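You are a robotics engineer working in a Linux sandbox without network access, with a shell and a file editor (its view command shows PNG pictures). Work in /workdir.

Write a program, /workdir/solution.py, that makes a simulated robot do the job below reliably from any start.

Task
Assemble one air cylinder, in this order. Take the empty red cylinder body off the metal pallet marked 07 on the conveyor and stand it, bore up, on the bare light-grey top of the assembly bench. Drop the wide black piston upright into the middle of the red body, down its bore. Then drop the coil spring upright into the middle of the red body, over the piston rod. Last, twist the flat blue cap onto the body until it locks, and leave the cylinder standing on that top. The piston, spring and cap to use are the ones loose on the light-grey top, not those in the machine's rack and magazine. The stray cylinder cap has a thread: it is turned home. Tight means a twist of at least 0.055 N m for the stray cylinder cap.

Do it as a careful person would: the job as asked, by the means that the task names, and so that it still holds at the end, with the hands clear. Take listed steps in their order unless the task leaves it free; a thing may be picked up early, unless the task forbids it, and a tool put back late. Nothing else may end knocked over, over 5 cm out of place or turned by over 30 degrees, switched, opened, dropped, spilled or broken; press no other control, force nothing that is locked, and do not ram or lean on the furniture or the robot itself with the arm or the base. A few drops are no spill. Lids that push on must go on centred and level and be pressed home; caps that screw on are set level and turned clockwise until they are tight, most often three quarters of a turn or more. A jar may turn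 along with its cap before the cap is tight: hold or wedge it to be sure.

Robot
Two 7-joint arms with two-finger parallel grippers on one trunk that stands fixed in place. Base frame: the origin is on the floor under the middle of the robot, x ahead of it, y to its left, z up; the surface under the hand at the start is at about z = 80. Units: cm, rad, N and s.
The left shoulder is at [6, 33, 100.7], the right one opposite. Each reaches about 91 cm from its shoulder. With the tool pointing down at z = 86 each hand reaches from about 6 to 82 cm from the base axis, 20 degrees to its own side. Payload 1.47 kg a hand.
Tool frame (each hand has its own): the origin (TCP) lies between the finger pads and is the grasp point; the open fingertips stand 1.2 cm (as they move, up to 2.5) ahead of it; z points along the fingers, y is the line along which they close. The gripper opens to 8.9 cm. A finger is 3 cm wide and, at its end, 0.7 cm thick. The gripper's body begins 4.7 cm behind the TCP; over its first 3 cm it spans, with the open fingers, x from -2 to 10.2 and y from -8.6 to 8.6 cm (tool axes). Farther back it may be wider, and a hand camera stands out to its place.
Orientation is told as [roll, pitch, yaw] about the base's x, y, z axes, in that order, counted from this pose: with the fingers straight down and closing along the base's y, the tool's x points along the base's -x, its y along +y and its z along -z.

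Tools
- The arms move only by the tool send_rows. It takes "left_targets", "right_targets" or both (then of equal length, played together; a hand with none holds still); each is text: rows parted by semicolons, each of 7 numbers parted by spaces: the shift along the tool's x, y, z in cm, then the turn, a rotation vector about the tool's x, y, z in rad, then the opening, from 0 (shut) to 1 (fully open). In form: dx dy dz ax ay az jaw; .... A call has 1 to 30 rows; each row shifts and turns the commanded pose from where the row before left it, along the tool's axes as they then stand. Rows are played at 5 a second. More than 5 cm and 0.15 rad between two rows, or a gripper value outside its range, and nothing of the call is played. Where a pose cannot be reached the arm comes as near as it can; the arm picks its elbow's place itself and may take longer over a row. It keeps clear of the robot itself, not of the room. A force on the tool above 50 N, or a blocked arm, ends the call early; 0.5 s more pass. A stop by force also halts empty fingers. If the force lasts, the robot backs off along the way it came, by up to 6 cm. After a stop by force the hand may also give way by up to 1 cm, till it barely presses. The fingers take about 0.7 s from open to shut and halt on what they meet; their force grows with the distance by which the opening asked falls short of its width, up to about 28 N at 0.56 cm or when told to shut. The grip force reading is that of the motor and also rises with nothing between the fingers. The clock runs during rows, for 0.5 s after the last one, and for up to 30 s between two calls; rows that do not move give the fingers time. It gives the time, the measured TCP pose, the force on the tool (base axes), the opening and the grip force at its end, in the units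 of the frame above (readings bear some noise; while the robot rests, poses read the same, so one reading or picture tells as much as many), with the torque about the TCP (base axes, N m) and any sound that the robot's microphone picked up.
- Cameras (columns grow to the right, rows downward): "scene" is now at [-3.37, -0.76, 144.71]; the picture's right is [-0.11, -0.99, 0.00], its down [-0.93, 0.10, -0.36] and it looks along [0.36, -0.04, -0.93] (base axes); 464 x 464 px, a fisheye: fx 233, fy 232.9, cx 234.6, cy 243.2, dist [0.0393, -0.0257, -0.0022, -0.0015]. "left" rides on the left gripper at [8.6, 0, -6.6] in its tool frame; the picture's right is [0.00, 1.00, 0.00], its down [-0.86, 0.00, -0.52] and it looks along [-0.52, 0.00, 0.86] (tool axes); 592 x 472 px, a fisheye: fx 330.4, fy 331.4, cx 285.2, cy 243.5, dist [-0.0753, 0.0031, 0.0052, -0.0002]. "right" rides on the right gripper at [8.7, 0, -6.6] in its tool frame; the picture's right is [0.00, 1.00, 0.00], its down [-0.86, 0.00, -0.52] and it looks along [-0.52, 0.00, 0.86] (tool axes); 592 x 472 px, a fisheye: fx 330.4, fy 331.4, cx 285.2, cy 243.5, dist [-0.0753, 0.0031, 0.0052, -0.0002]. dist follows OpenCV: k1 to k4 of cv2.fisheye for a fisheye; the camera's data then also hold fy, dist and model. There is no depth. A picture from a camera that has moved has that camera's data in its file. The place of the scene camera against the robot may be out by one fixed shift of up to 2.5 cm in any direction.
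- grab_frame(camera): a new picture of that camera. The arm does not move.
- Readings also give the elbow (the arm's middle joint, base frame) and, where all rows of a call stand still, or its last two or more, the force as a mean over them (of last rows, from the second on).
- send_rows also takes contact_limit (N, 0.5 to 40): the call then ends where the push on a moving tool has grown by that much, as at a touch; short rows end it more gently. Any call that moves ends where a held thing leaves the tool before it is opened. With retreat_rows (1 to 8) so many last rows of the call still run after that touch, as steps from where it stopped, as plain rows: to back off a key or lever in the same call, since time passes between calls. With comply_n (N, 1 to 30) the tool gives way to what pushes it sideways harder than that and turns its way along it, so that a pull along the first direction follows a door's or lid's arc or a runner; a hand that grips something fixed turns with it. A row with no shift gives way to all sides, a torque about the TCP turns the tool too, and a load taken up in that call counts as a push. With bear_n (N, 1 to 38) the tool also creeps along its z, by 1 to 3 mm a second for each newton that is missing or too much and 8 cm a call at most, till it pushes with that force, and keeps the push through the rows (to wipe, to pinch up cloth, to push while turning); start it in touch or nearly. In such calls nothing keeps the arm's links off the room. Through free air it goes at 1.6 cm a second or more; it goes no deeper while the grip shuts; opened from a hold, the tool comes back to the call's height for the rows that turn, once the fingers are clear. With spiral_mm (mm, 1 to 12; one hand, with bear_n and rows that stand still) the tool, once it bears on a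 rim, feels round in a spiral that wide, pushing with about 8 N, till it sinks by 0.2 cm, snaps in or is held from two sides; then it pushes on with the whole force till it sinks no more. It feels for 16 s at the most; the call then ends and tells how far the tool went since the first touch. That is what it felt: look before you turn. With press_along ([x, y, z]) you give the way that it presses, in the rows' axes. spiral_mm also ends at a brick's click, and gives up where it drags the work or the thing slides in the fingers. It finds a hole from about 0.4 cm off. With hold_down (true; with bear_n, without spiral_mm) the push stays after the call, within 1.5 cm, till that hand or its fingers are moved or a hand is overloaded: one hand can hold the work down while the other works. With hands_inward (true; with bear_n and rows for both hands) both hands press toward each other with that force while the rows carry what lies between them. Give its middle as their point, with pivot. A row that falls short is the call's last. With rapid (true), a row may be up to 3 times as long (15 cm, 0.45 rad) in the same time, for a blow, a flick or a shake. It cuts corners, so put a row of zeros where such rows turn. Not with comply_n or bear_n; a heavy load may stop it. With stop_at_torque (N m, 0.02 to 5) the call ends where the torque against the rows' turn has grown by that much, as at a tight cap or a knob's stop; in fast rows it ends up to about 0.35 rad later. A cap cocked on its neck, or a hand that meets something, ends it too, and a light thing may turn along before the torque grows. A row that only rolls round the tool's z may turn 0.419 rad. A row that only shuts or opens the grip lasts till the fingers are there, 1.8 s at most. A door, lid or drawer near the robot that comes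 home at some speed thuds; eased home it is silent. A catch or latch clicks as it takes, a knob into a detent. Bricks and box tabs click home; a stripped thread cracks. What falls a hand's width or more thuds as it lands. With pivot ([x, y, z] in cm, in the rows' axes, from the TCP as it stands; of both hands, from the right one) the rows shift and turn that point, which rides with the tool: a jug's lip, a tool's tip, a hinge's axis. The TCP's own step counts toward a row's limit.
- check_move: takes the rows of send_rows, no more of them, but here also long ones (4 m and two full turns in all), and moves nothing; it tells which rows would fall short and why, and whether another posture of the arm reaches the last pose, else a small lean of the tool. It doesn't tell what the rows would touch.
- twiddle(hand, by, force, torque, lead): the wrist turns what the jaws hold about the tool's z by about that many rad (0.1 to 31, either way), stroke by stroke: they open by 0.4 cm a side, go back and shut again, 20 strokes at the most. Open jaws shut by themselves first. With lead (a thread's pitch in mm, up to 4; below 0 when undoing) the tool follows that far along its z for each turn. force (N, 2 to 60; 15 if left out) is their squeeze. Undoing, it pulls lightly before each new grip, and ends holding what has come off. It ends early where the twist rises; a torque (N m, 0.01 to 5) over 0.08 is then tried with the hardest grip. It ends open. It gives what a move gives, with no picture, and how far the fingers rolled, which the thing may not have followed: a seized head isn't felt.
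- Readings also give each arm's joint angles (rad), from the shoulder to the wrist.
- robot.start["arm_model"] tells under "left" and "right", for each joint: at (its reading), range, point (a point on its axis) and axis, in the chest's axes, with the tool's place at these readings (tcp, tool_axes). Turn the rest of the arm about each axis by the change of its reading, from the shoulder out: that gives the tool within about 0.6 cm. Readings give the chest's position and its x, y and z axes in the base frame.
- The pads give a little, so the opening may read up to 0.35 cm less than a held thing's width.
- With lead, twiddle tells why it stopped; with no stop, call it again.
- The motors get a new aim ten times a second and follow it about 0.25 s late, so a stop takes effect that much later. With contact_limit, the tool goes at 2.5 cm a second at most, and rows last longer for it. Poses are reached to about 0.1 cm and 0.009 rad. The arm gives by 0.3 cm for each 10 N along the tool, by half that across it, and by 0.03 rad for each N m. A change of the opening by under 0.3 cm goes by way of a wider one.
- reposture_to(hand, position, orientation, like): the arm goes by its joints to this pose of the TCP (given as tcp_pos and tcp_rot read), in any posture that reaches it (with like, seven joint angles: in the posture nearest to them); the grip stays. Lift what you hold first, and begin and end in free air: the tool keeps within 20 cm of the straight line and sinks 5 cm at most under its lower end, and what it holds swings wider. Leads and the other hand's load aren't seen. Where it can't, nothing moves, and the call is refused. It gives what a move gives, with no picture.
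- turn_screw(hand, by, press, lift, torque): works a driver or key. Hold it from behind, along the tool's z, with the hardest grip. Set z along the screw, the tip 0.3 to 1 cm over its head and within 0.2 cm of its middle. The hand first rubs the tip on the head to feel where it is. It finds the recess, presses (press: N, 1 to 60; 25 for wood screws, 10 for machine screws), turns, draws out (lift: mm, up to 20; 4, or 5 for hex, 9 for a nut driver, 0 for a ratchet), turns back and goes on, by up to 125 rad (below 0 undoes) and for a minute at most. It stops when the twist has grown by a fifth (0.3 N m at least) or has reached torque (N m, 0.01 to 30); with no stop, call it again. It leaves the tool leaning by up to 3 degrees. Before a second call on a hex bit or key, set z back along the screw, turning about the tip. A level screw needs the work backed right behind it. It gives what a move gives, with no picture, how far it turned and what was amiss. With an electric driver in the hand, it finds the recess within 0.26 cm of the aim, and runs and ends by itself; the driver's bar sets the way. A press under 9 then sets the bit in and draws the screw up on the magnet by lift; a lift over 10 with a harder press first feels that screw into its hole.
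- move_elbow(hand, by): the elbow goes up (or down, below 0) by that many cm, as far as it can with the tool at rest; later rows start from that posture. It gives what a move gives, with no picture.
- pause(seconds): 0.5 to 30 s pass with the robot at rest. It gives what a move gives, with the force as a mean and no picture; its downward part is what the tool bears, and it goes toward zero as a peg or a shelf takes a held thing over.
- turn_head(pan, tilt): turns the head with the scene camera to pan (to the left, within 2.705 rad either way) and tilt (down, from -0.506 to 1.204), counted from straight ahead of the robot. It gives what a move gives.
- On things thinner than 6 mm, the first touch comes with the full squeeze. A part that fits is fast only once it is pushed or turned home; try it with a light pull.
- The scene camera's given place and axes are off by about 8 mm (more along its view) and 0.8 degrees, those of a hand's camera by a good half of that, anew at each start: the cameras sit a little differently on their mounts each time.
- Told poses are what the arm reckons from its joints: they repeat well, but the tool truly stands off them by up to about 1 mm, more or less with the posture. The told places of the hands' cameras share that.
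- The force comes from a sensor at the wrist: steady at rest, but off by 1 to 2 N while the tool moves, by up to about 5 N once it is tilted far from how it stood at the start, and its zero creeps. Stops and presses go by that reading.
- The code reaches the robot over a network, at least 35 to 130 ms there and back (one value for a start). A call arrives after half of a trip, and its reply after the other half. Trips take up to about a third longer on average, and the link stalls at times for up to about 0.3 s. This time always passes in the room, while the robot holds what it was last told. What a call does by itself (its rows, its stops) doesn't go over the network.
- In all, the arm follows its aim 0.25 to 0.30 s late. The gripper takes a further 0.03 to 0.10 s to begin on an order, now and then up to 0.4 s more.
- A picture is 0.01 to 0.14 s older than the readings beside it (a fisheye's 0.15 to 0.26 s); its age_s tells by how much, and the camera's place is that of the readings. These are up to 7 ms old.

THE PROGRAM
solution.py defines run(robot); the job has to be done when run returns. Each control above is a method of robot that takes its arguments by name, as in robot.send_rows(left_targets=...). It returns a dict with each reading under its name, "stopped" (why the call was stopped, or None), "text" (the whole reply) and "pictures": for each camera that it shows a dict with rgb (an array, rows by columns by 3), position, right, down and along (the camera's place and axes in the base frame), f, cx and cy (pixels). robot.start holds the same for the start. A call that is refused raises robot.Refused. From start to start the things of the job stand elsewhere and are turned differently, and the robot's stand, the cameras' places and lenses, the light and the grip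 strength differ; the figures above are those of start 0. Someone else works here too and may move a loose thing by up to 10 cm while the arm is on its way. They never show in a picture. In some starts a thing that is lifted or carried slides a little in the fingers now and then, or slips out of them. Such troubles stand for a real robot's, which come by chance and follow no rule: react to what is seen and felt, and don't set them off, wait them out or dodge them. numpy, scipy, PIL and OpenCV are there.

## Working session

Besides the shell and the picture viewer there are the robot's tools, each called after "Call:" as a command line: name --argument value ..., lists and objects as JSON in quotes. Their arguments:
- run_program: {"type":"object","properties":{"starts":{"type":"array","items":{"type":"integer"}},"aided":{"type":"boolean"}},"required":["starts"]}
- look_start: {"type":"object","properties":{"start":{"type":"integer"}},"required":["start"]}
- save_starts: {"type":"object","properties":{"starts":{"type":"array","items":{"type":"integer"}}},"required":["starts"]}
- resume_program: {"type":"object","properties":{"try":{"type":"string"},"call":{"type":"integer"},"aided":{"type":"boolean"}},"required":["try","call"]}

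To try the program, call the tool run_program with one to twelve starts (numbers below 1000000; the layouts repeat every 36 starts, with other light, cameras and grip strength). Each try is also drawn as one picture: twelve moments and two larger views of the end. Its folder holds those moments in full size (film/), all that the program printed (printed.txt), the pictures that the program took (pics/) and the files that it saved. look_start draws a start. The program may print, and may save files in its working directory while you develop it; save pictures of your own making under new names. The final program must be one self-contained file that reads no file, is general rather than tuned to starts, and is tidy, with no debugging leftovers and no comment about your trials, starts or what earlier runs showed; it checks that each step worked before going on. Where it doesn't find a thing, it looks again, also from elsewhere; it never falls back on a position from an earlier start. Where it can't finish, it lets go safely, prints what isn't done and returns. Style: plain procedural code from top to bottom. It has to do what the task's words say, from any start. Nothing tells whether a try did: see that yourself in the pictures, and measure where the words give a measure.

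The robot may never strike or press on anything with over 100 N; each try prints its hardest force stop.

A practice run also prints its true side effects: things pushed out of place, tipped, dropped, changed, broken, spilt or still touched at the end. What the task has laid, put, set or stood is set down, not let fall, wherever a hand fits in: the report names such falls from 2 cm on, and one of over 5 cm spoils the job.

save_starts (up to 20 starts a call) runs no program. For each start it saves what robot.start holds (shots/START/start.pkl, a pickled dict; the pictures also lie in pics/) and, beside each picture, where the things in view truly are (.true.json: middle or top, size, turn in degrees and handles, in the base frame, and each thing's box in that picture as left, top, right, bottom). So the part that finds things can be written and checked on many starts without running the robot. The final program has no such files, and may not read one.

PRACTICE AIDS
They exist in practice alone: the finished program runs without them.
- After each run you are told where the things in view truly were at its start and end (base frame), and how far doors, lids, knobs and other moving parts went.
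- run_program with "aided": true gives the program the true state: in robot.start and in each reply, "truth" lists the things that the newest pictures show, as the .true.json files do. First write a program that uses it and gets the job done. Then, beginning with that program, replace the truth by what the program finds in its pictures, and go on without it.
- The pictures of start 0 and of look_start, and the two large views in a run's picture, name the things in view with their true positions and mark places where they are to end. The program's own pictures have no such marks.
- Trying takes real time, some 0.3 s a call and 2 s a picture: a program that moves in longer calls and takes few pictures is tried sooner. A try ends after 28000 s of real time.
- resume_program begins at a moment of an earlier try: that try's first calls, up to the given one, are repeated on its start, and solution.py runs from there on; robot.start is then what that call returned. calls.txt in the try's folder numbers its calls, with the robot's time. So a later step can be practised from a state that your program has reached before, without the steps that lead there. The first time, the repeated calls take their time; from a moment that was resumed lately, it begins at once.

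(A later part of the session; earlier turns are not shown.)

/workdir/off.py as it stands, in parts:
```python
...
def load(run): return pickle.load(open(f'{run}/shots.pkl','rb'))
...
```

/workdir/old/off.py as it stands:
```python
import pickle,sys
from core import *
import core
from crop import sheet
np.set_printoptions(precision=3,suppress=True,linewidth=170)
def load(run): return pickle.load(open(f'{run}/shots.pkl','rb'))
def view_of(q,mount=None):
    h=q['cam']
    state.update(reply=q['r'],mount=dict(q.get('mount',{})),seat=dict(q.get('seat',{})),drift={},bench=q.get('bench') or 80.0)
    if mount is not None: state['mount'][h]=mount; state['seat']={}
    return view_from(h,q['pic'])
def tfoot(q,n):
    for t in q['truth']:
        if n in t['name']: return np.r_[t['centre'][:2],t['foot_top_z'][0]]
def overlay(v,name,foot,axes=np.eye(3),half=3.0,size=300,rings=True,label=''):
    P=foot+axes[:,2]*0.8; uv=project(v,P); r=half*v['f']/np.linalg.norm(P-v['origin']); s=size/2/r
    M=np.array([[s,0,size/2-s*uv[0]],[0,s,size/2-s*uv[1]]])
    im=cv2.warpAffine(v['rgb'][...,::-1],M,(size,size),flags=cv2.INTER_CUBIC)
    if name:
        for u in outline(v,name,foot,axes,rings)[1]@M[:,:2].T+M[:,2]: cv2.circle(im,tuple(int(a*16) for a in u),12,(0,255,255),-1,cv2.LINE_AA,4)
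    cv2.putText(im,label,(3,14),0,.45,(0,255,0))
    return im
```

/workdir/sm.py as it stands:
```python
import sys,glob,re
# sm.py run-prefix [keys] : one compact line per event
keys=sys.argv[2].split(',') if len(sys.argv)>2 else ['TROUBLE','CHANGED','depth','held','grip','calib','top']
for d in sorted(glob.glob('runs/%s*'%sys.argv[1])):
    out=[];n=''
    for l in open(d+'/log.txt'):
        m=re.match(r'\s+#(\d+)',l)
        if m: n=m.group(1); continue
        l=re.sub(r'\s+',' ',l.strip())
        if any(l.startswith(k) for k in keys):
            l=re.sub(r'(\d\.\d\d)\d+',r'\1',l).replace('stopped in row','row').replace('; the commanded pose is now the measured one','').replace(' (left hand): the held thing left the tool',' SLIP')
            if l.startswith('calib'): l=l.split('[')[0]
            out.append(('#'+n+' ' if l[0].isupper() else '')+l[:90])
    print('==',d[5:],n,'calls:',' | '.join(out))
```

Call:
run_program --starts '[1000,1007,1008,1011,1013,1014,1016,1017,1018,1019,1020,1021]' --aided true

```text
start 1000: the program ran to its end; ended at 194 s after 132 calls; force stops 0; side effects: none; picture: runs/023_start1000/film.png
truly, at the start (base frame, cm): wide-bore cylinder body middle [64.7, 36.5, 98.1], turned -78.0 degrees; bench top top [36.5, -37.3, 80.0], turned -90.0 degrees; wide piston middle [43.6, 3.2, 81.0], turned -51.0 degrees; coil spring middle [47.6, 11.0, 80.7], turned 129.0 degrees; stray cylinder cap middle [48.5, -2.3, 80.4], turned -90.0 degrees; right plug front thumb screw middle [63.4, -18.8, 86.0], turned to 0.0 degrees (shut 0.0, open 270.0)
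truly, at the end (base frame, cm): bench top top [36.5, -37.3, 80.0], turned -90.0 degrees; wide piston middle [40.5, 14.4, 81.3], turned -65.0 degrees; stray cylinder cap middle [40.5, 14.4, 82.5], turned -11.0 degrees; left signal plug middle [65.7, 16.7, 85.1], turned -90.0 degrees; gauge lever middle [60.7, -47.2, 94.0], turned to -0.0 degrees (shut 0.0, open 55.0); left signal cable middle [69.0, 20.1, 85.8]; gauge zero key middle [66.0, -51.7, 96.1], slid to -0.0 (shut 0.0, open 0.3)
truly, parts that move: right plug front thumb screw turns from 0 (shut) to 270 (open) degrees: 0 at the start, 0 to 0 on the way, 0 at the end; gauge lever turns from 0 (shut) to 55 (open) degrees: -0 at the start, -0 to -0 on the way, -0 at the end; left plug front thumb screw turns from 0 (shut) to 270 (open) degrees: 0 at the start, 0 to 0 on the way, 0 at the end; left plug rear thumb screw turns from 0 (shut) to 270 (open) degrees: 0 at the start, 0 to 0 on the way, 0 at the end; right plug rear thumb screw turns from 0 (shut) to 270 (open) degrees: 0 at the start, 0 to 0 on the way, 0 at the end; spring shuttle slides from 0 (shut) to 76 (open) mm: 0 at the start, 0 to 0 on the way, 0 at the end; stopper pin slides from 0 (shut) to 17 (open) mm: 0 at the start, 0 to 0 on the way, 0 at the end; left clamp knob turns from 0 (shut) to 90 (open) degrees: 0 at the start, 0 to 0 on the way, 0 at the end
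The cylinder is assembled.

start 1007: the program ran to its end; ended at 203 s after 133 calls; force stops 0; side effects: none; picture: runs/023_start1007/film.png
truly, at the start (base frame, cm): wide-bore cylinder body middle [64.8, 36.5, 98.1], turned -78.0 degrees; bench top top [36.5, -37.3, 80.0], turned -90.0 degrees; wide piston middle [43.1, 1.1, 81.0], turned -32.0 degrees; coil spring middle [39.4, 2.4, 80.7], turned 110.0 degrees; stray cylinder cap middle [48.5, -2.3, 80.4], turned -90.0 degrees
truly, at the end (base frame, cm): wide-bore cylinder body middle [42.4, 12.0, 81.2], turned -101.0 degrees; bench top top [36.5, -37.3, 80.0], turned -90.0 degrees; wide piston middle [42.3, 12.0, 81.3], turned 9.0 degrees; stray cylinder cap middle [42.4, 12.0, 82.5], turned -11.0 degrees; gauge lever middle [60.6, -47.3, 94.0], turned to -0.0 degrees (shut 0.0, open 55.0); gauge zero key middle [66.0, -51.7, 96.1], slid to -0.0 (shut 0.0, open 0.3); right plug front thumb screw middle [63.4, -18.8, 86.0], turned to 0.0 degrees (shut 0.0, open 270.0); workpiece pallet middle [70.5, 39.8, 95.4], turned -90.0 degrees
truly, parts that move: gauge lever turns from 0 (shut) to 55 (open) degrees: -0 at the start, -0 to -0 on the way, -0 at the end; right plug front thumb screw turns from 0 (shut) to 270 (open) degrees: 0 at the start, 0 to 0 on the way, 0 at the end; left plug front thumb screw turns from 0 (shut) to 270 (open) degrees: 0 at the start, 0 to 0 on the way, 0 at the end; left plug rear thumb screw turns from 0 (shut) to 270 (open) degrees: 0 at the start, 0 to 0 on the way, 0 at the end; right plug rear thumb screw turns from 0 (shut) to 270 (open) degrees: 0 at the start, 0 to 0 on the way, 0 at the end; spring shuttle slides from 0 (shut) to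 76 (open) mm: 0 at the start, 0 to 0 on the way, 0 at the end; right clamp knob turns from 0 (shut) to 90 (open) degrees: 0 at the start, 0 to 0 on the way, 0 at the end; left clamp knob turns from 0 (shut) to 90 (open) degrees: 0 at the start, 0 to 0 on the way, 0 at the end
The cylinder is assembled.

start 1008: the program ran to its end; ended at 251 s after 169 calls; force stops 0; side effects: none; picture: runs/023_start1008/film.png
truly, at the start (base frame, cm): wide-bore cylinder body middle [64.8, 36.5, 98.1], turned -78.0 degrees; bench top top [36.5, -37.3, 80.0], turned -90.0 degrees; wide piston middle [49.5, 2.5, 81.0], turned -52.0 degrees; coil spring middle [45.6, -6.7, 80.7], turned 93.0 degrees; stray cylinder cap middle [48.5, -2.3, 80.4], turned -90.0 degrees; right plug front thumb screw middle [63.4, -18.8, 86.0], turned to 0.0 degrees (shut 0.0, open 270.0); right signal plug middle [65.7, -18.8, 85.1], turned -90.0 degrees
truly, at the end (base frame, cm): wide-bore cylinder body middle [42.5, -2.1, 81.2], turned -104.0 degrees; bench top top [36.5, -37.3, 80.0], turned -90.0 degrees; wide piston middle [42.5, -2.0, 81.3], turned -132.0 degrees; stray cylinder cap middle [42.5, -2.1, 82.5], turned -136.0 degrees; right plug front thumb screw middle [63.4, -18.8, 86.0], turned to 0.0 degrees (shut 0.0, open 270.0); right signal plug middle [65.7, -18.8, 85.1], turned -90.0 degrees; gauge lever middle [60.6, -47.3, 94.0], turned to -0.0 degrees (shut 0.0, open 55.0); right signal cable middle [69.1, -16.1, 86.2]; right plug rear thumb screw middle [68.0, -18.8, 86.0], turned to 0.0 degrees (shut 0.0, open 270.0); gauge zero key middle [66.0, -51.7, 96.1], slid to -0.0 (shut 0.0, open 0.3)
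truly, parts that move: right plug front thumb screw turns from 0 (shut) to 270 (open) degrees: 0 at the start, 0 to 0 on the way, 0 at the end; gauge lever turns from 0 (shut) to 55 (open) degrees: -0 at the start, -0 to -0 on the way, -0 at the end; left plug front thumb screw turns from 0 (shut) to 270 (open) degrees: 0 at the start, 0 to 0 on the way, 0 at the end; left plug rear thumb screw turns from 0 (shut) to 270 (open) degrees: 0 at the start, 0 to 0 on the way, 0 at the end; right plug rear thumb screw turns from 0 (shut) to 270 (open) degrees: 0 at the start, 0 to 0 on the way, 0 at the end; spring shuttle slides from 0 (shut) to 76 (open) mm: 0 at the start, 0 to 0 on the way, 0 at the end; stopper pin slides from 0 (shut) to 17 (open) mm: 0 at the start, 0 to 0 on the way, 0 at the end; left clamp knob turns from 0 (shut) to 90 (open) degrees: 0 at the start, 0 to 0 on the way, 0 at the end
drop_in: the body has been moved
The cylinder is assembled.

start 1011: the program ran to its end; ended at 229 s after 150 calls; force stops 0; side effects: none; picture: runs/023_start1011/film.png
truly, at the start (base frame, cm): wide-bore cylinder body middle [64.8, 36.5, 98.1], turned -78.0 degrees; bench top top [36.5, -37.3, 80.0], turned -90.0 degrees; wide piston middle [47.0, 22.6, 81.0], turned 34.0 degrees; coil spring middle [30.1, 15.1, 80.7], turned -122.0 degrees
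truly, at the end (base frame, cm): wide-bore cylinder body middle [42.0, 7.6, 81.2], turned -101.0 degrees; bench top top [36.5, -37.3, 80.0], turned -90.0 degrees; wide piston middle [42.0, 7.5, 81.3], turned 11.0 degrees; stray cylinder cap middle [42.0, 7.6, 82.5], turned 1.0 degrees; gauge lever middle [60.6, -47.3, 94.0], turned to -0.0 degrees (shut 0.0, open 55.0); right plug front thumb screw middle [63.4, -18.8, 86.0], turned to 0.0 degrees (shut 0.0, open 270.0); gauge zero key middle [66.0, -51.7, 96.1], slid to -0.0 (shut 0.0, open 0.3); right signal plug middle [65.7, -18.8, 85.1], turned -90.0 degrees; right signal cable middle [69.1, -16.1, 86.2]; right plug rear thumb screw middle [68.0, -18.8, 86.0], turned to 0.0 degrees (shut 0.0, open 270.0)
truly, parts that move: gauge lever turns from 0 (shut) to 55 (open) degrees: -0 at the start, -0 to -0 on the way, -0 at the end; left plug front thumb screw turns from 0 (shut) to 270 (open) degrees: 0 at the start, 0 to 0 on the way, 0 at the end; left plug rear thumb screw turns from 0 (shut) to 270 (open) degrees: 0 at the start, 0 to 0 on the way, 0 at the end; right plug front thumb screw turns from 0 (shut) to 270 (open) degrees: 0 at the start, 0 to 0 on the way, 0 at the end; right plug rear thumb screw turns from 0 (shut) to 270 (open) degrees: 0 at the start, 0 to 0 on the way, 0 at the end; spring shuttle slides from 0 (shut) to 76 (open) mm: 0 at the start, 0 to 0 on the way, 0 at the end; left clamp knob turns from 0 (shut) to 90 (open) degrees: 0 at the start, 0 to 0 on the way, 0 at the end; stopper pin slides from 0 (shut) to 17 (open) mm: 0 at the start, 0 to 0 on the way, 0 at the end
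drop_in: the piston has been moved
The cylinder is assembled.

start 1013: the program ran to its end; ended at 193 s after 133 calls; force stops 0; side effects: none; picture: runs/023_start1013/film.png
truly, at the start (base frame, cm): wide-bore cylinder body middle [74.7, 36.5, 98.1], turned -78.0 degrees; bench top top [46.5, -37.3, 80.0], turned -90.0 degrees; wide piston middle [42.0, 22.7, 81.0], turned -12.0 degrees; coil spring middle [50.1, 18.1, 80.7], turned 37.0 degrees
truly, at the end (base frame, cm): wide-bore cylinder body middle [42.3, 12.5, 81.2], turned -99.0 degrees; bench top top [46.5, -37.3, 80.0], turned -90.0 degrees; wide piston middle [42.3, 12.6, 81.3], turned -60.0 degrees; stray cylinder cap middle [42.3, 12.5, 82.5], turned -135.0 degrees; left signal plug middle [75.7, 16.7, 85.1], turned -90.0 degrees
truly, parts that move: left plug front thumb screw turns from 0 (shut) to 270 (open) degrees: 0 at the start, 0 to 0 on the way, 0 at the end; left plug rear thumb screw turns from 0 (shut) to 270 (open) degrees: 0 at the start, 0 to 0 on the way, 0 at the end; right plug front thumb screw turns from 0 (shut) to 270 (open) degrees: 0 at the start, 0 to 0 on the way, 0 at the end; right plug rear thumb screw turns from 0 (shut) to 270 (open) degrees: 0 at the start, 0 to 0 on the way, 0 at the end; spring shuttle slides from 0 (shut) to 76 (open) mm: 0 at the start, 0 to 0 on the way, 0 at the end; left clamp knob turns from 0 (shut) to 90 (open) degrees: 0 at the start, 0 to 0 on the way, 0 at the end; coupler strap slides from 0 (shut) to 8 (open) mm: 0 at the start, 0 to 0 on the way, 0 at the end; right clamp knob turns from 0 (shut) to 90 (open) degrees: 0 at the start, 0 to 0 on the way, 0 at the end
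The cylinder is assembled.

start 1014: the program ran to its end; ended at 250 s after 171 calls; force stops 0; side effects: none; picture: runs/023_start1014/film.png
truly, at the start (base frame, cm): wide-bore cylinder body middle [69.8, 36.5, 98.1], turned -78.0 degrees; bench top top [41.5, -37.3, 80.0], turned -90.0 degrees; wide piston middle [51.5, 17.3, 81.0], turned -173.0 degrees; coil spring middle [48.1, 19.0, 80.7], turned 134.0 degrees; stray cylinder cap middle [53.5, -2.3, 80.4], turned -90.0 degrees
truly, at the end (base frame, cm): wide-bore cylinder body middle [43.9, 20.0, 81.2], turned -101.0 degrees; bench top top [41.5, -37.3, 80.0], turned -90.0 degrees; wide piston middle [43.9, 20.0, 81.3], turned -95.0 degrees; stray cylinder cap middle [43.9, 20.0, 82.5], turned -34.0 degrees; left signal plug middle [70.7, 16.7, 85.1], turned -90.0 degrees; left signal cable middle [74.0, 20.1, 85.8]; gauge lever middle [65.6, -47.3, 94.0], turned to -0.0 degrees (shut 0.0, open 55.0); workpiece pallet middle [75.5, 39.8, 95.4], turned -90.0 degrees
truly, parts that move: gauge lever turns from 0 (shut) to 55 (open) degrees: -0 at the start, -0 to -0 on the way, -0 at the end; left plug front thumb screw turns from 0 (shut) to 270 (open) degrees: 0 at the start, 0 to 0 on the way, 0 at the end; left plug rear thumb screw turns from 0 (shut) to 270 (open) degrees: 0 at the start, 0 to 0 on the way, 0 at the end; right plug front thumb screw turns from 0 (shut) to 270 (open) degrees: 0 at the start, 0 to 0 on the way, 0 at the end; right plug rear thumb screw turns from 0 (shut) to 270 (open) degrees: 0 at the start, 0 to 0 on the way, 0 at the end; spring shuttle slides from 0 (shut) to 76 (open) mm: 0 at the start, 0 to 0 on the way, 0 at the end;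 left clamp knob turns from 0 (shut) to 90 (open) degrees: 0 at the start, 0 to 0 on the way, 0 at the end; coupler strap slides from 0 (shut) to 8 (open) mm: 0 at the start, 0 to 0 on the way, 0 at the end
drop_in: the body has been moved
The cylinder is assembled.

start 1016: the program ran to its end; ended at 144 s after 106 calls; force stops 0; side effects: body red tipped; picture: runs/023_start1016/film.png
truly, at the start (base frame, cm): wide-bore cylinder body middle [64.8, 36.5, 98.1], turned -78.0 degrees; bench top top [36.5, -37.3, 80.0], turned -90.0 degrees; wide piston middle [42.4, 20.2, 81.0], turned 3.0 degrees; coil spring middle [39.0, -6.8, 80.7], turned -7.0 degrees; stray cylinder cap middle [48.5, -2.3, 80.4], turned -90.0 degrees; right signal cable middle [69.1, -16.1, 86.2]; right signal plug middle [65.7, -18.8, 85.1], turned -90.0 degrees; left signal plug middle [65.7, 16.7, 85.1], turned -90.0 degrees
truly, at the end (base frame, cm): wide-bore cylinder body middle [44.7, 16.9, 82.0], turned -19.0 degrees; bench top top [36.5, -37.3, 80.0], turned -90.0 degrees; wide piston middle [42.4, 20.2, 81.0], turned 3.0 degrees; coil spring middle [39.0, -6.8, 80.7], turned -7.0 degrees; stray cylinder cap middle [48.5, -2.3, 80.4], turned -90.0 degrees; left signal plug middle [65.7, 16.7, 85.1], turned -90.0 degrees; left signal cable middle [69.0, 20.1, 85.8]; gauge lever middle [60.6, -47.3, 94.0], turned to -0.0 degrees (shut 0.0, open 55.0); gauge zero key middle [66.0, -51.7, 96.1], slid to -0.0 (shut 0.0, open 0.3)
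truly, parts that move: gauge lever turns from 0 (shut) to 55 (open) degrees: -0 at the start, -0 to -0 on the way, -0 at the end; left plug front thumb screw turns from 0 (shut) to 270 (open) degrees: 0 at the start, 0 to 0 on the way, 0 at the end; left plug rear thumb screw turns from 0 (shut) to 270 (open) degrees: 0 at the start, 0 to 0 on the way, 0 at the end; right plug front thumb screw turns from 0 (shut) to 270 (open) degrees: 0 at the start, 0 to 0 on the way, 0 at the end; right plug rear thumb screw turns from 0 (shut) to 270 (open) degrees: 0 at the start, 0 to 0 on the way, 0 at the end; spring shuttle slides from 0 (shut) to 76 (open) mm: 0 at the start, 0 to 0 on the way, 0 at the end; stopper pin slides from 0 (shut) to 17 (open) mm: 0 at the start, 0 to 0 on the way, 0 at the end; left clamp knob turns from 0 (shut) to 90 (open) degrees: 0 at the start, 0 to 0 on the way, 0 at the end
stand_body: the body slipped out of the fingers
stand_body: the body is not to be seen standing on the bench top
stand_body: the body is not to be seen standing on the bench top
stand_body: the body is not to be seen standing on the bench top
stand_body: the body is not to be seen standing on the bench top
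stand_body: the body is not to be seen standing on the bench top
stand_body: the body is not to be seen standing on the bench top
Not done: standing the body on the bench, dropping the piston in, dropping the spring in, screwing the cap on, tightening the cap

start 1017: the program ran to its end; ended at 201 s after 135 calls; force stops 0; side effects: none; picture: runs/023_start1017/film.png
truly, at the start (base frame, cm): wide-bore cylinder body middle [64.8, 36.5, 98.1], turned -78.0 degrees; bench top top [36.5, -37.3, 80.0], turned -90.0 degrees; wide piston middle [37.9, -7.9, 81.0], turned -57.0 degrees; coil spring middle [31.5, -2.5, 80.7], turned 86.0 degrees; stray cylinder cap middle [48.5, -2.3, 80.4], turned -90.0 degrees; right plug front thumb screw middle [63.4, -18.8, 86.0], turned to 0.0 degrees (shut 0.0, open 270.0)
truly, at the end (base frame, cm): wide-bore cylinder body middle [42.2, 5.2, 81.2], turned -101.0 degrees; bench top top [36.5, -37.3, 80.0], turned -90.0 degrees; wide piston middle [42.2, 5.2, 81.3], turned -142.0 degrees; stray cylinder cap middle [42.2, 5.2, 82.5], turned -12.0 degrees; gauge lever middle [60.6, -47.3, 94.0], turned to -0.0 degrees (shut 0.0, open 55.0); right plug front thumb screw middle [63.4, -18.8, 86.0], turned to 0.0 degrees (shut 0.0, open 270.0); right signal plug middle [65.7, -18.8, 85.1], turned -90.0 degrees; right signal cable middle [69.1, -16.1, 86.2]; right plug rear thumb screw middle [68.0, -18.8, 86.0], turned to 0.0 degrees (shut 0.0, open 270.0); gauge zero key middle [66.0, -51.7, 96.1], slid to -0.0 (shut 0.0, open 0.3)
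truly, parts that move: right plug front thumb screw turns from 0 (shut) to 270 (open) degrees: 0 at the start, 0 to 0 on the way, 0 at the end; gauge lever turns from 0 (shut) to 55 (open) degrees: -0 at the start, -0 to -0 on the way, -0 at the end; left plug front thumb screw turns from 0 (shut) to 270 (open) degrees: 0 at the start, 0 to 0 on the way, 0 at the end; left plug rear thumb screw turns from 0 (shut) to 270 (open) degrees: 0 at the start, 0 to 0 on the way, 0 at the end; right plug rear thumb screw turns from 0 (shut) to 270 (open) degrees: 0 at the start, 0 to 0 on the way, 0 at the end; spring shuttle slides from 0 (shut) to 76 (open) mm: 0 at the start, 0 to 0 on the way, 0 at the end; stopper pin slides from 0 (shut) to 17 (open) mm: 0 at the start, 0 to 0 on the way, 0 at the end; left clamp knob turns from 0 (shut) to 90 (open) degrees: 0 at the start, 0 to 0 on the way, 0 at the end
The cylinder is assembled.

start 1018: the program ran to its end; ended at 198 s after 139 calls; force stops 0; side effects: none; picture: runs/023_start1018/film.png
truly, at the start (base frame, cm): wide-bore cylinder body middle [69.8, 41.5, 98.1], turned -78.0 degrees; bench top top [41.5, -32.3, 80.0], turned -90.0 degrees; wide piston middle [35.2, 27.0, 81.0], turned 62.0 degrees; coil spring middle [31.3, 14.8, 80.7], turned 98.0 degrees
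truly, at the end (base frame, cm): bench top top [41.5, -32.3, 80.0], turned -90.0 degrees; wide piston middle [42.6, 7.6, 81.3], turned -5.0 degrees; stray cylinder cap middle [42.6, 7.6, 82.5], turned -126.0 degrees; right plug front thumb screw middle [68.4, -13.8, 86.0], turned to 0.0 degrees (shut 0.0, open 270.0); gauge lever middle [65.6, -42.3, 94.0], turned to -0.0 degrees (shut 0.0, open 55.0); right signal plug middle [70.7, -13.8, 85.1], turned -90.0 degrees; right signal cable middle [74.1, -11.1, 86.2]
truly, parts that move: gauge lever turns from 0 (shut) to 55 (open) degrees: -0 at the start, -0 to -0 on the way, -0 at the end; left plug front thumb screw turns from 0 (shut) to 270 (open) degrees: 0 at the start, 0 to 0 on the way, 0 at the end; left plug rear thumb screw turns from 0 (shut) to 270 (open) degrees: 0 at the start, 0 to 0 on the way, 0 at the end; right plug front thumb screw turns from 0 (shut) to 270 (open) degrees: 0 at the start, 0 to 0 on the way, 0 at the end; right plug rear thumb screw turns from 0 (shut) to 270 (open) degrees: 0 at the start, 0 to 0 on the way, 0 at the end; spring shuttle slides from 0 (shut) to 76 (open) mm: 0 at the start, 0 to 0 on the way, 0 at the end; left clamp knob turns from 0 (shut) to 90 (open) degrees: 0 at the start, 0 to 0 on the way, 0 at the end; coupler strap slides from 0 (shut) to 8 (open) mm: 0 at the start, 0 to 0 on the way, 0 at the end
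The cylinder is assembled.

start 1019: the program ran to its end; ended at 205 s after 133 calls; force stops 0; side effects: none; picture: runs/023_start1019/film.png
truly, at the start (base frame, cm): wide-bore cylinder body middle [69.8, 36.5, 98.1], turned -78.0 degrees; bench top top [41.5, -37.3, 80.0], turned -90.0 degrees; wide piston middle [37.6, 17.7, 81.0], turned 170.0 degrees; coil spring middle [44.5, -9.6, 80.7], turned -6.0 degrees
truly, at the end (base frame, cm): wide-bore cylinder body middle [42.1, 5.6, 81.2], turned -102.0 degrees; bench top top [41.5, -37.3, 80.0], turned -90.0 degrees; wide piston middle [42.1, 5.6, 81.3], turned 81.0 degrees; stray cylinder cap middle [42.1, 5.6, 82.5], turned -127.0 degrees; gauge lever middle [65.6, -47.3, 94.0], turned to -0.0 degrees (shut 0.0, open 55.0); left signal cable middle [74.0, 20.1, 85.8]; right plug front thumb screw middle [68.4, -18.8, 86.0], turned to 0.0 degrees (shut 0.0, open 270.0)
truly, parts that move: gauge lever turns from 0 (shut) to 55 (open) degrees: -0 at the start, -0 to -0 on the way, -0 at the end; left plug front thumb screw turns from 0 (shut) to 270 (open) degrees: 0 at the start, 0 to 0 on the way, 0 at the end; left plug rear thumb screw turns from 0 (shut) to 270 (open) degrees: 0 at the start, 0 to 0 on the way, 0 at the end; right plug front thumb screw turns from 0 (shut) to 270 (open) degrees: 0 at the start, 0 to 0 on the way, 0 at the end; right plug rear thumb screw turns from 0 (shut) to 270 (open) degrees: 0 at the start, 0 to 0 on the way, 0 at the end; spring shuttle slides from 0 (shut) to 76 (open) mm: 0 at the start, 0 to 0 on the way, 0 at the end; left clamp knob turns from 0 (shut) to 90 (open) degrees: 0 at the start, 0 to 0 on the way, 0 at the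 end; coupler strap slides from 0 (shut) to 8 (open) mm: 0 at the start, 0 to 0 on the way, 0 at the end
The cylinder is assembled.

start 1020: the program ran to its end; ended at 209 s after 142 calls; force stops 0; side effects: none; picture: runs/023_start1020/film.png
truly, at the start (base frame, cm): wide-bore cylinder body middle [64.8, 36.5, 98.1], turned -78.0 degrees; bench top top [36.5, -37.3, 80.0], turned -90.0 degrees; wide piston middle [27.1, 19.8, 81.0], turned 72.0 degrees; coil spring middle [37.1, -10.9, 80.7], turned 53.0 degrees; stray cylinder cap middle [48.5, -2.3, 80.4], turned -90.0 degrees; right plug front thumb screw middle [63.4, -18.8, 86.0], turned to 0.0 degrees (shut 0.0, open 270.0)
truly, at the end (base frame, cm): wide-bore cylinder body middle [42.6, 7.6, 81.2], turned -101.0 degrees; bench top top [36.5, -37.3, 80.0], turned -90.0 degrees; wide piston middle [42.6, 7.6, 81.3], turned 9.0 degrees; stray cylinder cap middle [42.6, 7.6, 82.5], turned -12.0 degrees; gauge lever middle [60.6, -47.3, 94.0], turned to -0.0 degrees (shut 0.0, open 55.0); right plug front thumb screw middle [63.4, -18.8, 86.0], turned to 0.0 degrees (shut 0.0, open 270.0); right signal plug middle [65.7, -18.8, 85.1], turned -90.0 degrees; gauge zero key middle [66.0, -51.7, 96.1], slid to -0.0 (shut 0.0, open 0.3); right signal cable middle [69.1, -16.1, 86.2]; right plug rear thumb screw middle [68.0, -18.8, 86.0], turned to 0.0 degrees (shut 0.0, open 270.0)
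truly, parts that move: right plug front thumb screw turns from 0 (shut) to 270 (open) degrees: 0 at the start, 0 to 0 on the way, 0 at the end; gauge lever turns from 0 (shut) to 55 (open) degrees: -0 at the start, -0 to -0 on the way, -0 at the end; left plug front thumb screw turns from 0 (shut) to 270 (open) degrees: 0 at the start, 0 to 0 on the way, 0 at the end; left plug rear thumb screw turns from 0 (shut) to 270 (open) degrees: 0 at the start, 0 to 0 on the way, 0 at the end; right plug rear thumb screw turns from 0 (shut) to 270 (open) degrees: 0 at the start, 0 to 0 on the way, 0 at the end; spring shuttle slides from 0 (shut) to 76 (open) mm: 0 at the start, 0 to 0 on the way, 0 at the end; stopper pin slides from 0 (shut) to 17 (open) mm: 0 at the start, 0 to 0 on the way, 0 at the end; left clamp knob turns from 0 (shut) to 90 (open) degrees: 0 at the start, 0 to 0 on the way, 0 at the end
The cylinder is assembled.

start 1021: the program ran to its end; ended at 193 s after 133 calls; force stops 0; side effects: none; picture: runs/023_start1021/film.png
truly, at the start (base frame, cm): wide-bore cylinder body middle [69.7, 36.5, 98.1], turned -78.0 degrees; bench top top [41.5, -37.3, 80.0], turned -90.0 degrees; wide piston middle [49.4, 8.5, 81.0], turned 55.0 degrees; coil spring middle [37.0, 10.9, 80.7], turned 21.0 degrees
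truly, at the end (base frame, cm): wide-bore cylinder body middle [42.1, 2.7, 81.2], turned -102.0 degrees; bench top top [41.5, -37.3, 80.0], turned -90.0 degrees; wide piston middle [42.1, 2.7, 81.3], turned 41.0 degrees; stray cylinder cap middle [42.1, 2.7, 82.5], turned -12.0 degrees; right plug front thumb screw middle [68.4, -18.8, 86.0], turned to 0.0 degrees (shut 0.0, open 270.0); gauge lever middle [65.7, -47.2, 94.0], turned to -0.0 degrees (shut 0.0, open 55.0); right signal plug middle [70.7, -18.8, 85.1], turned -90.0 degrees
truly, parts that move: gauge lever turns from 0 (shut) to 55 (open) degrees: -0 at the start, -0 to -0 on the way, -0 at the end; left plug front thumb screw turns from 0 (shut) to 270 (open) degrees: 0 at the start, 0 to 0 on the way, 0 at the end; left plug rear thumb screw turns from 0 (shut) to 270 (open) degrees: 0 at the start, 0 to 0 on the way, 0 at the end; right plug front thumb screw turns from 0 (shut) to 270 (open) degrees: 0 at the start, 0 to 0 on the way, 0 at the end; right plug rear thumb screw turns from 0 (shut) to 270 (open) degrees: 0 at the start, 0 to 0 on the way, 0 at the end; spring shuttle slides from 0 (shut) to 76 (open) mm: 0 at the start, 0 to 0 on the way, 0 at the end; left clamp knob turns from 0 (shut) to 90 (open) degrees: 0 at the start, 0 to 0 on the way, 0 at the end; coupler strap slides from 0 (shut) to 8 (open) mm: 0 at the start, 0 to 0 on the way, 0 at the end
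The cylinder is assembled.
```

```bash
cd /workdir; python3 sm.py 023 TROUBLE,CHANGED,depth,calib,top | cut -c1-700; grep -n -B14 -A16 -m1 TROUBLE runs/023_start1016/log.txt | cut -c1-260
```

```text
== 023_start1000 132 calls: calibrated  | depth (0) 1.24 | #63 CHANGED body ([39.9, 14.8, 81.3], 0) ([39.7, 14.8, 81.2], 0) | #63 CHANGED piston ([40.0, 14.8, 82.3], 0) ([39.8, 14.8, 81.3], 0) | depth (0) 1.87 | #86 CHANGED spring ([39.8, 14.8, 82.6], 0) ([39.8, 14.8, 81.5], 0) | depth 2.16 | depth 2.12 | #113 CHANGED body ([39.8, 14.8, 81.2], 0) ([40.0, 14.7, 81.2], 0) | top 2.95 | #122 CHANGED body ([40.0, 14.7, 81.2], 0) ([40.4, 14.4, 81.2], 0) | #122 CHANGED piston ([40.0, 14.7, 81.3], 0) ([40.5, 14.4, 81.3], 0) | #122 CHANGED spring ([40.0, 14.7, 81.5], 0) ([40.5, 14.4, 81.4], 0) | #122 CHANGED cap ([40.0, 14.7, 82.5], 0) ([40.4, 14.4, 82.5], 0) | top 2.99
== 023_start1007 133 calls: calibrated  | depth (0) 1.24 | #64 CHANGED piston ([41.7, 12.2, 82.3], 0) ([41.7, 12.1, 81.3], 0) | depth (0) 1.81 | #87 CHANGED spring ([41.8, 12.2, 82.6], 0) ([41.8, 12.2, 81.5], 0) | depth 2.13 | #113 CHANGED body ([41.7, 12.1, 81.3], 0) ([41.9, 12.1, 81.2], 0) | depth 2.08 | top 2.96 | #123 CHANGED body ([42.0, 12.1, 81.2], 0) ([42.4, 12.0, 81.2], 0) | #123 CHANGED piston ([41.9, 12.1, 81.3], 0) ([42.3, 12.0, 81.3], 0) | #123 CHANGED spring ([42.0, 12.1, 81.5], 0) ([42.4, 12.0, 81.4], 0) | #123 CHANGED cap ([42.0, 12.1, 82.5], 0) ([42.4, 12.0, 82.5], 0) | top 2.97
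== 023_start1008 169 calls: calibrated  | #48 CHANGED body ([41.1, 7.1, 81.2], 0) ([42.0, -1.6, 81.2], 0) | #59 TROUBLE the body has been moved | depth (0) 1.21 | #95 CHANGED piston ([42.0, -1.6, 82.3], 1) ([42.0, -1.6, 81.3], 0) | depth (0) 2.36 | depth (1) 1.81 | #121 CHANGED spring ([42.1, -1.5, 82.6], 0) ([42.2, -1.5, 81.5], 0) | depth 2.1 | depth 2.05 | top 2.97 | #159 CHANGED body ([42.1, -1.7, 81.2], 0) ([42.5, -2.1, 81.2], 0) | #159 CHANGED piston ([42.1, -1.7, 81.3], 0) ([42.5, -2.0, 81.3], 0) | #159 CHANGED spring ([42.2, -1.6, 81.5], 0) ([42.6, -2.0, 81.4], 0) | #159 CHANGED cap ([42.1, -1.7, 82.5], 0) ([42.5, -2.1, 82.5], 0) | top 3.0
== 023_start1011 150 calls: calibrated  | #50 CHANGED piston ([47.0, 22.6, 81.0], 0) ([37.8, 22.5, 81.0], 0) | #51 TROUBLE the piston has been moved | depth (0) 1.34 | #78 CHANGED piston ([41.7, 8.0, 82.4], 1) ([41.5, 7.9, 81.3], 0) | depth (0) 1.87 | #104 CHANGED spring ([41.5, 8.0, 82.5], 1) ([41.5, 8.0, 81.5], 0) | #129 CHANGED body ([41.4, 8.0, 81.2], 0) ([41.4, 8.0, 81.4], 2) | #129 CHANGED piston ([41.4, 7.9, 81.3], 0) ([41.5, 7.9, 81.5], 2) | #129 CHANGED spring ([41.5, 8.0, 81.5], 0) ([41.6, 7.9, 81.7], 2) | depth 2.38 | #130 CHANGED body ([41.4, 8.0, 81.4], 2) ([41.5, 7.9, 81.2], 0) | #130 CHANGED piston ([41.5, 7.9, 81.5], 2) ([41.6, 7.9, 81.3], 0) | #130 CHANGED spring ([41.6, 7.9
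== 023_start1013 133 calls: calibrated  | depth (0) 1.24 | #64 CHANGED piston ([41.6, 12.8, 82.3], 1) ([41.6, 12.8, 81.3], 0) | depth (0) 1.78 | #87 CHANGED spring ([41.7, 12.7, 82.5], 0) ([41.6, 12.9, 81.5], 0) | depth 2.18 | depth 2.07 | top 2.93 | #123 CHANGED body ([41.8, 12.7, 81.2], 0) ([42.2, 12.5, 81.2], 0) | #123 CHANGED piston ([41.8, 12.7, 81.3], 0) ([42.2, 12.6, 81.3], 0) | #123 CHANGED spring ([41.8, 12.8, 81.5], 0) ([42.2, 12.6, 81.4], 0) | #123 CHANGED cap ([41.8, 12.7, 82.5], 0) ([42.2, 12.5, 82.5], 0) | top 2.93
== 023_start1014 171 calls: calibrated  | #48 CHANGED body ([41.4, 13.0, 81.2], 0) ([43.3, 20.3, 81.2], 0) | #60 TROUBLE the body has been moved | depth (0) 2.43 | depth (1) 2.43 | depth (2) 1.26 | #101 CHANGED piston ([43.3, 20.2, 82.3], 0) ([43.3, 20.2, 81.3], 0) | depth (0) 1.82 | #125 CHANGED spring ([43.4, 20.3, 82.5], 0) ([43.4, 20.3, 81.5], 0) | depth 2.06 | depth 2.04 | #152 CHANGED body ([43.3, 20.1, 81.2], 0) ([43.5, 20.2, 81.2], 0) | #152 CHANGED piston ([43.3, 20.1, 81.3], 0) ([43.5, 20.1, 81.3], 0) | #152 CHANGED spring ([43.4, 20.2, 81.5], 0) ([43.6, 20.2, 81.5], 0) | top 2.88 | #161 CHANGED body ([43.5, 20.2, 81.2], 0) ([43.9, 19.9, 81.2], 0) | #161 CHANGED piston ([43.5, 20.1
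== 023_start1016 106 calls: calibrated  | #33 TROUBLE the body slipped out of the fingers | #36 CHANGED body ([45.7, 16.6, 82.0], 90) ([44.7, 16.9, 82.0], 90) | #52 TROUBLE the body is not to be seen standing on the bench top | #62 TROUBLE the body is not to be seen standing on the bench top | #72 TROUBLE the body is not to be seen standing on the bench top | #82 TROUBLE the body is not to be seen standing on the bench top | #92 TROUBLE the body is not to be seen standing on the bench top | #102 TROUBLE the body is not to be seen standing on the bench top
== 023_start1017 135 calls: calibrated  | depth (0) 1.23 | #63 CHANGED piston ([41.7, 5.7, 82.3], 0) ([41.7, 5.7, 81.3], 0) | depth (0) 1.87 | #86 CHANGED spring ([41.7, 5.8, 82.6], 0) ([41.7, 5.8, 81.5], 0) | depth 2.11 | depth 2.05 | #115 CHANGED piston ([41.7, 5.6, 81.3], 0) ([41.9, 5.5, 81.3], 0) | #115 CHANGED spring ([41.8, 5.7, 81.5], 0) ([41.9, 5.5, 81.4], 0) | top 2.88 | #125 CHANGED body ([41.8, 5.5, 81.2], 0) ([42.1, 5.2, 81.2], 0) | #125 CHANGED piston ([41.8, 5.5, 81.3], 0) ([42.2, 5.1, 81.3], 0) | #125 CHANGED spring ([41.9, 5.5, 81.5], 0) ([42.2, 5.2, 81.4], 0) | #125 CHANGED cap ([41.8, 5.5, 82.5], 0) ([42.1, 5.2, 82.5], 1) | top 2.89
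== 023_start1018 139 calls: calibrated  | depth (0) 2.44 | depth (1) 1.25 | #67 CHANGED piston ([42.0, 8.0, 82.3], 1) ([42.1, 8.0, 81.3], 0) | depth (0) 1.84 | #93 CHANGED spring ([42.1, 8.1, 82.5], 0) ([41.9, 8.1, 81.5], 0) | depth 2.19 | depth 2.14 | top 2.92 | #129 CHANGED body ([42.1, 7.9, 81.2], 0) ([42.6, 7.6, 81.2], 0) | #129 CHANGED piston ([42.1, 7.9, 81.3], 0) ([42.6, 7.6, 81.3], 0) | #129 CHANGED spring ([42.0, 8.0, 81.5], 0) ([42.6, 7.7, 81.4], 0) | #129 CHANGED cap ([42.1, 7.9, 82.5], 0) ([42.6, 7.6, 82.5], 1) | top 2.95
== 023_start1019 133 calls: calibrated  | depth (0) 1.22 | #64 CHANGED body ([41.8, 6.2, 81.3], 0) ([41.6, 6.1, 81.2], 0) | #64 CHANGED piston ([41.8, 6.2, 82.3], 0) ([41.7, 6.1, 81.3], 0) | depth (0) 1.8 | #87 CHANGED spring ([41.6, 6.2, 82.5], 0) ([41.6, 6.2, 81.5], 0) | depth 2.36 | depth 2.03 | top 2.88 | #123 CHANGED body ([41.7, 6.0, 81.2], 0) ([42.1, 5.7, 81.2], 0) | #123 CHANGED piston ([41.6, 6.0, 81.3], 0) ([42.1, 5.7, 81.3], 0) | #123 CHANGED spring ([41.7, 6.1, 81.5], 0) ([42.1, 5.7, 81.4], 0) | #123 CHANGED cap ([41.7, 6.0, 82.5], 0) ([42.1, 5.7, 82.5], 0) | top 2.88
== 023_start1020 142 calls: calibrated  | depth (0) 2.42 | depth (1) 1.2 | #73 CHANGED piston ([42.0, 8.1, 82.3], 1) ([42.0, 8.1, 81.3], 0) | depth (0) 1.77 | #96 CHANGED spring ([42.0, 8.0, 82.5], 0) ([42.0, 8.0, 81.5], 0) | depth 2.07 | depth 2.06 | top 2.88 | #132 CHANGED body ([42.2, 7.9, 81.2], 0) ([42.6, 7.6, 81.2], 0) | #132 CHANGED piston ([42.2, 7.9, 81.3], 0) ([42.6, 7.6, 81.3], 0) | #132 CHANGED spring ([42.1, 7.9, 81.5], 0) ([42.5, 7.6, 81.4], 0) | #132 CHANGED cap ([42.2, 7.9, 82.5], 0) ([42.6, 7.6, 82.5], 0) | top 2.89
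== 023_start1021 133 calls: calibrated  | depth (0) 1.22 | #63 CHANGED piston ([41.6, 3.4, 82.3], 1) ([41.6, 3.4, 81.4], 0) | depth (0) 1.8 | #87 CHANGED spring ([41.6, 3.3, 82.5], 0) ([41.6, 3.3, 81.5], 0) | depth 2.38 | #113 CHANGED body ([41.7, 3.3, 81.2], 0) ([41.7, 3.1, 81.2], 0) | #113 CHANGED piston ([41.7, 3.3, 81.3], 0) ([41.7, 3.1, 81.3], 0) | #113 CHANGED spring ([41.6, 3.3, 81.5], 0) ([41.8, 3.0, 81.5], 0) | depth 2.05 | top 2.93 | #123 CHANGED body ([41.8, 3.0, 81.2], 0) ([42.1, 2.7, 81.2], 0) | #123 CHANGED piston ([41.8, 3.0, 81.3], 0) ([42.2, 2.6, 81.3], 0) | #123 CHANGED spring ([41.8, 2.9, 81.5], 0) ([42.2, 2.5, 81.4], 0) | #123 CHANGED cap ([41.8, 3.0, 82.5], 0) ([42.1, 2.
26-  #25 45.0 send l [59.69, 36.11, 112.56] [-0.002, 0.391, -3.14] F [-0.9, 0.3, -1.1] T [-0.04, -0.21, -0.04] g 5.96 0.2 
27-  #26 pic 7 take_from_conveyor
28-body seen [64.829 36.526 99.739] [64.824 36.607 96.609] 0.9226519337016574
29-  #27 46.9 send l [58.12, 36.58, 104.54] [0.0, 0.264, -3.138] F [-0.4, -0.1, -0.5] T [0.01, -0.09, -0.02] g 5.96 0.1 
30-  #28 pic 8 take_from_conveyor
31-body seen [64.835 36.546 99.407] [64.83  36.573 96.805] 0.919732441471572
32-  #29 48.2 send l [64.18, 36.43, 103.8] [0.002, 0.258, 3.134] F [-0.1, -0.4, -0.5] T [0.05, -0.06, 0.0] g 5.96 0.0 
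33-  #30 50.3 send l [64.15, 36.53, 100.25] [0.002, 0.258, 3.136] F [-0.1, 0.1, -0.5] T [-0.01, -0.05, -0.02] g 5.96 0.1 
34-  #31 52.1 send l [64.13, 36.53, 100.24] [0.0, 0.258, 3.136] F [-0.6, 0.1, -0.6] T [-0.02, -0.13, -0.03] g 3.96 27.6 
35-own [-0.266  0.026  3.484]
36-  #32 53.1 send l [64.12, 36.54, 102.27] [0.0, 0.258, -3.138] F [-0.3, 0.4, -1.0] T [-0.06, -0.09, -0.04] g 3.96 28.1 
37-      in hand body [0.01 0.04 2.25] tilt 0 [64.7, 36.5, 100.1]
38-  #33 55.6 send l [48.25, 17.98, 102.16] [0.002, 0.258, -3.138] F [-0.5, 0.5, -1.2] T [-0.06, -0.14, -0.03] g 3.48 2.6 heard: thud
39-      in hand body [ 0.6   2.16 19.05] tilt 111 [53.7, 15.8, 83.9]
40:TROUBLE the body slipped out of the fingers
41-  #34 56.7 send l [48.28, 17.87, 102.27] [0.002, 0.258, -3.138] F [-0.6, 0.2, -0.8] T [-0.03, -0.13, -0.02] g 0.0 21.4 stopped in row 1 (left hand): the held thing left the tool; 
42-      in hand body [-2.94  2.94 20.19] tilt 90 [50.6, 14.9, 82.0]
43-  #35 57.8 send l [48.28, 17.86, 102.27] [0.002, 0.258, -3.138] F [-0.5, 0.3, -0.5] T [-0.04, -0.1, -0.03] g 1.0 0.1 
44-      in hand body [-7.67  1.21 18.94] tilt 90 [45.7, 16.6, 82.0]
45-  #36 58.9 send l [48.25, 17.88, 104.28] [0.002, 0.258, -3.138] F [-0.6, 0.2, -0.8] T [-0.03, -0.13, -0.03] g 1.0 0.0 
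46-      CHANGED body ([45.7, 16.6, 82.0], 90) ([44.7, 16.9, 82.0], 90)
47-  #37 60.3 send l [48.25, 17.88, 104.27] [0.002, 0.258, -3.138] F [-0.4, 0.2, -0.7] T [-0.04, -0.1, -0.03] g 8.88 0.0 
48-  #38 61.6 send l [48.32, 17.88, 110.06] [0.002, 0.258, -3.136] F [-0.5, 0.3, -0.6] T [-0.04, -0.11, -0.03] g 8.88 0.0 
49-  #39 63.0 send l [41.82, 11.91, 109.92] [0.0, 0.26, -3.138] F [-0.2, 0.4, -1.0] T [-0.06, -0.08, -0.04] g 8.88 0.1 
50-  #40 64.5 repo l [42.02, 11.95, 109.99] [0.0, 0.298, -3.142] F [-0.1, 0.4, -1.0] T [-0.05, -0.08, -0.04] g 8.88 0.1 
51-  #41 65.8 send l [49.89, 20.06, 110.05] [0.0, 0.401, 3.14] F [-0.5, 0.0, -0.7] T [-0.01, -0.15, -0.02] g 6.0 0.2 
52-  #42 67.8 send l [59.51, 35.93, 112.59] [0.0, 0.403, 3.142] F [-0.4, 0.2, -0.8] T [-0.02, -0.12, -0.04] g 6.0 0.0 
53-  #43 pic 9 take_from_conveyor
54-  #44 69.9 send l [46.64, 35.84, 112.63] [0.0, 0.4, -3.14] F [-0.3, 0.2, -1.2] T [-0.04, -0.14, -0.04] g 6.0 0.0 
55-  #45 pic 10 take_from_conveyor
56-  #46 72.4 send l [68.63, 39.93, 112.5] [0.0, 0.4, -3.141] F [-0.6, 0.3, -1.0] T [-0.05, -0.17, -0.05] g 6.0 0.0 
```

```bash
cd /workdir; for d in runs/01[0-8]* runs/023*; do if [ -f $d/log.txt ]; then grep -H -E "TROUBLE.*(slip|left the tool|slid)" $d/log.txt | cut -c1-170; fi; done; ls runs | wc -l; grep -c . runs/023_start1016/log.txt; ls runs/023_start1016/ runs/023_start1016/film
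```

```text
runs/015_start18/log.txt:TROUBLE stopped in row 3 (left hand): the held thing left the tool; the commanded pose is now the measured one
runs/017_start1023/log.txt:TROUBLE stopped in row 7 (left hand): the held thing left the tool; the commanded pose is now the measured one
runs/017_start1023/log.txt:TROUBLE the spring slipped out of the fingers
runs/023_start1016/log.txt:TROUBLE the body slipped out of the fingers
62
128
runs/023_start1016/:
calls.txt
film
film.png
log.txt
pics
printed.txt
shots.pkl
solution.py

runs/023_start1016/film:
00_0s.png
01_13s.png
02_25s.png
03_43s.png
04_56s.png
05_68s.png
06_80s.png
07_91s.png
08_103s.png
09_122s.png
10_135s.png
11_144s.png
```

```bash
cd /workdir; cat > o6.py <<'E'
from off import *
exec(open('find.py').read())
S=load('runs/023_start1016')
for i,q in enumerate(S): print(i,q['tag'],q['n'],np.round(q['pic']['position'],1))
ims=[]
for i in (12,13,14):
    ims.append(S[i]['pic']['rgb'][...,::-1])
cv2.imwrite('v/a.png',np.hstack(ims))
E
python3 o6.py | head -20
```

```text
0 prepare 5 [ 46.  12. 114.]
1 prepare 11 [48.9 -2.2 98. ]
2 calibrate 13 [57.2 -4.3 97.6]
3 calibrate 15 [51.2 -7.3 94.7]
4 calibrate 17 [48.5 -3.9 93.6]
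5 calibrate 19 [45.2 -5.1 93.6]
6 calibrate 21 [40.2 -3.1 93.2]
7 take_from_conveyor 26 [ 65.2  36.2 122. ]
8 take_from_conveyor 28 [ 64.8  36.7 113.2]
9 take_from_conveyor 43 [ 64.9  36.  122.1]
10 take_from_conveyor 45 [ 52.1  35.9 122.1]
11 take_from_conveyor 47 [ 74.1  40.  121.9]
12 survey 50 [ 46.   12.  114.1]
13 inspect 52 [44.8 17.4 96. ]
14 survey 60 [ 46.   12.1 114.1]
15 inspect 62 [44.9 17.3 96.1]
16 survey 70 [ 46.  12. 114.]
17 inspect 72 [44.8 17.2 96. ]
18 survey 80 [ 46.  12. 114.]
19 inspect 82 [44.8 17.3 96. ]
```

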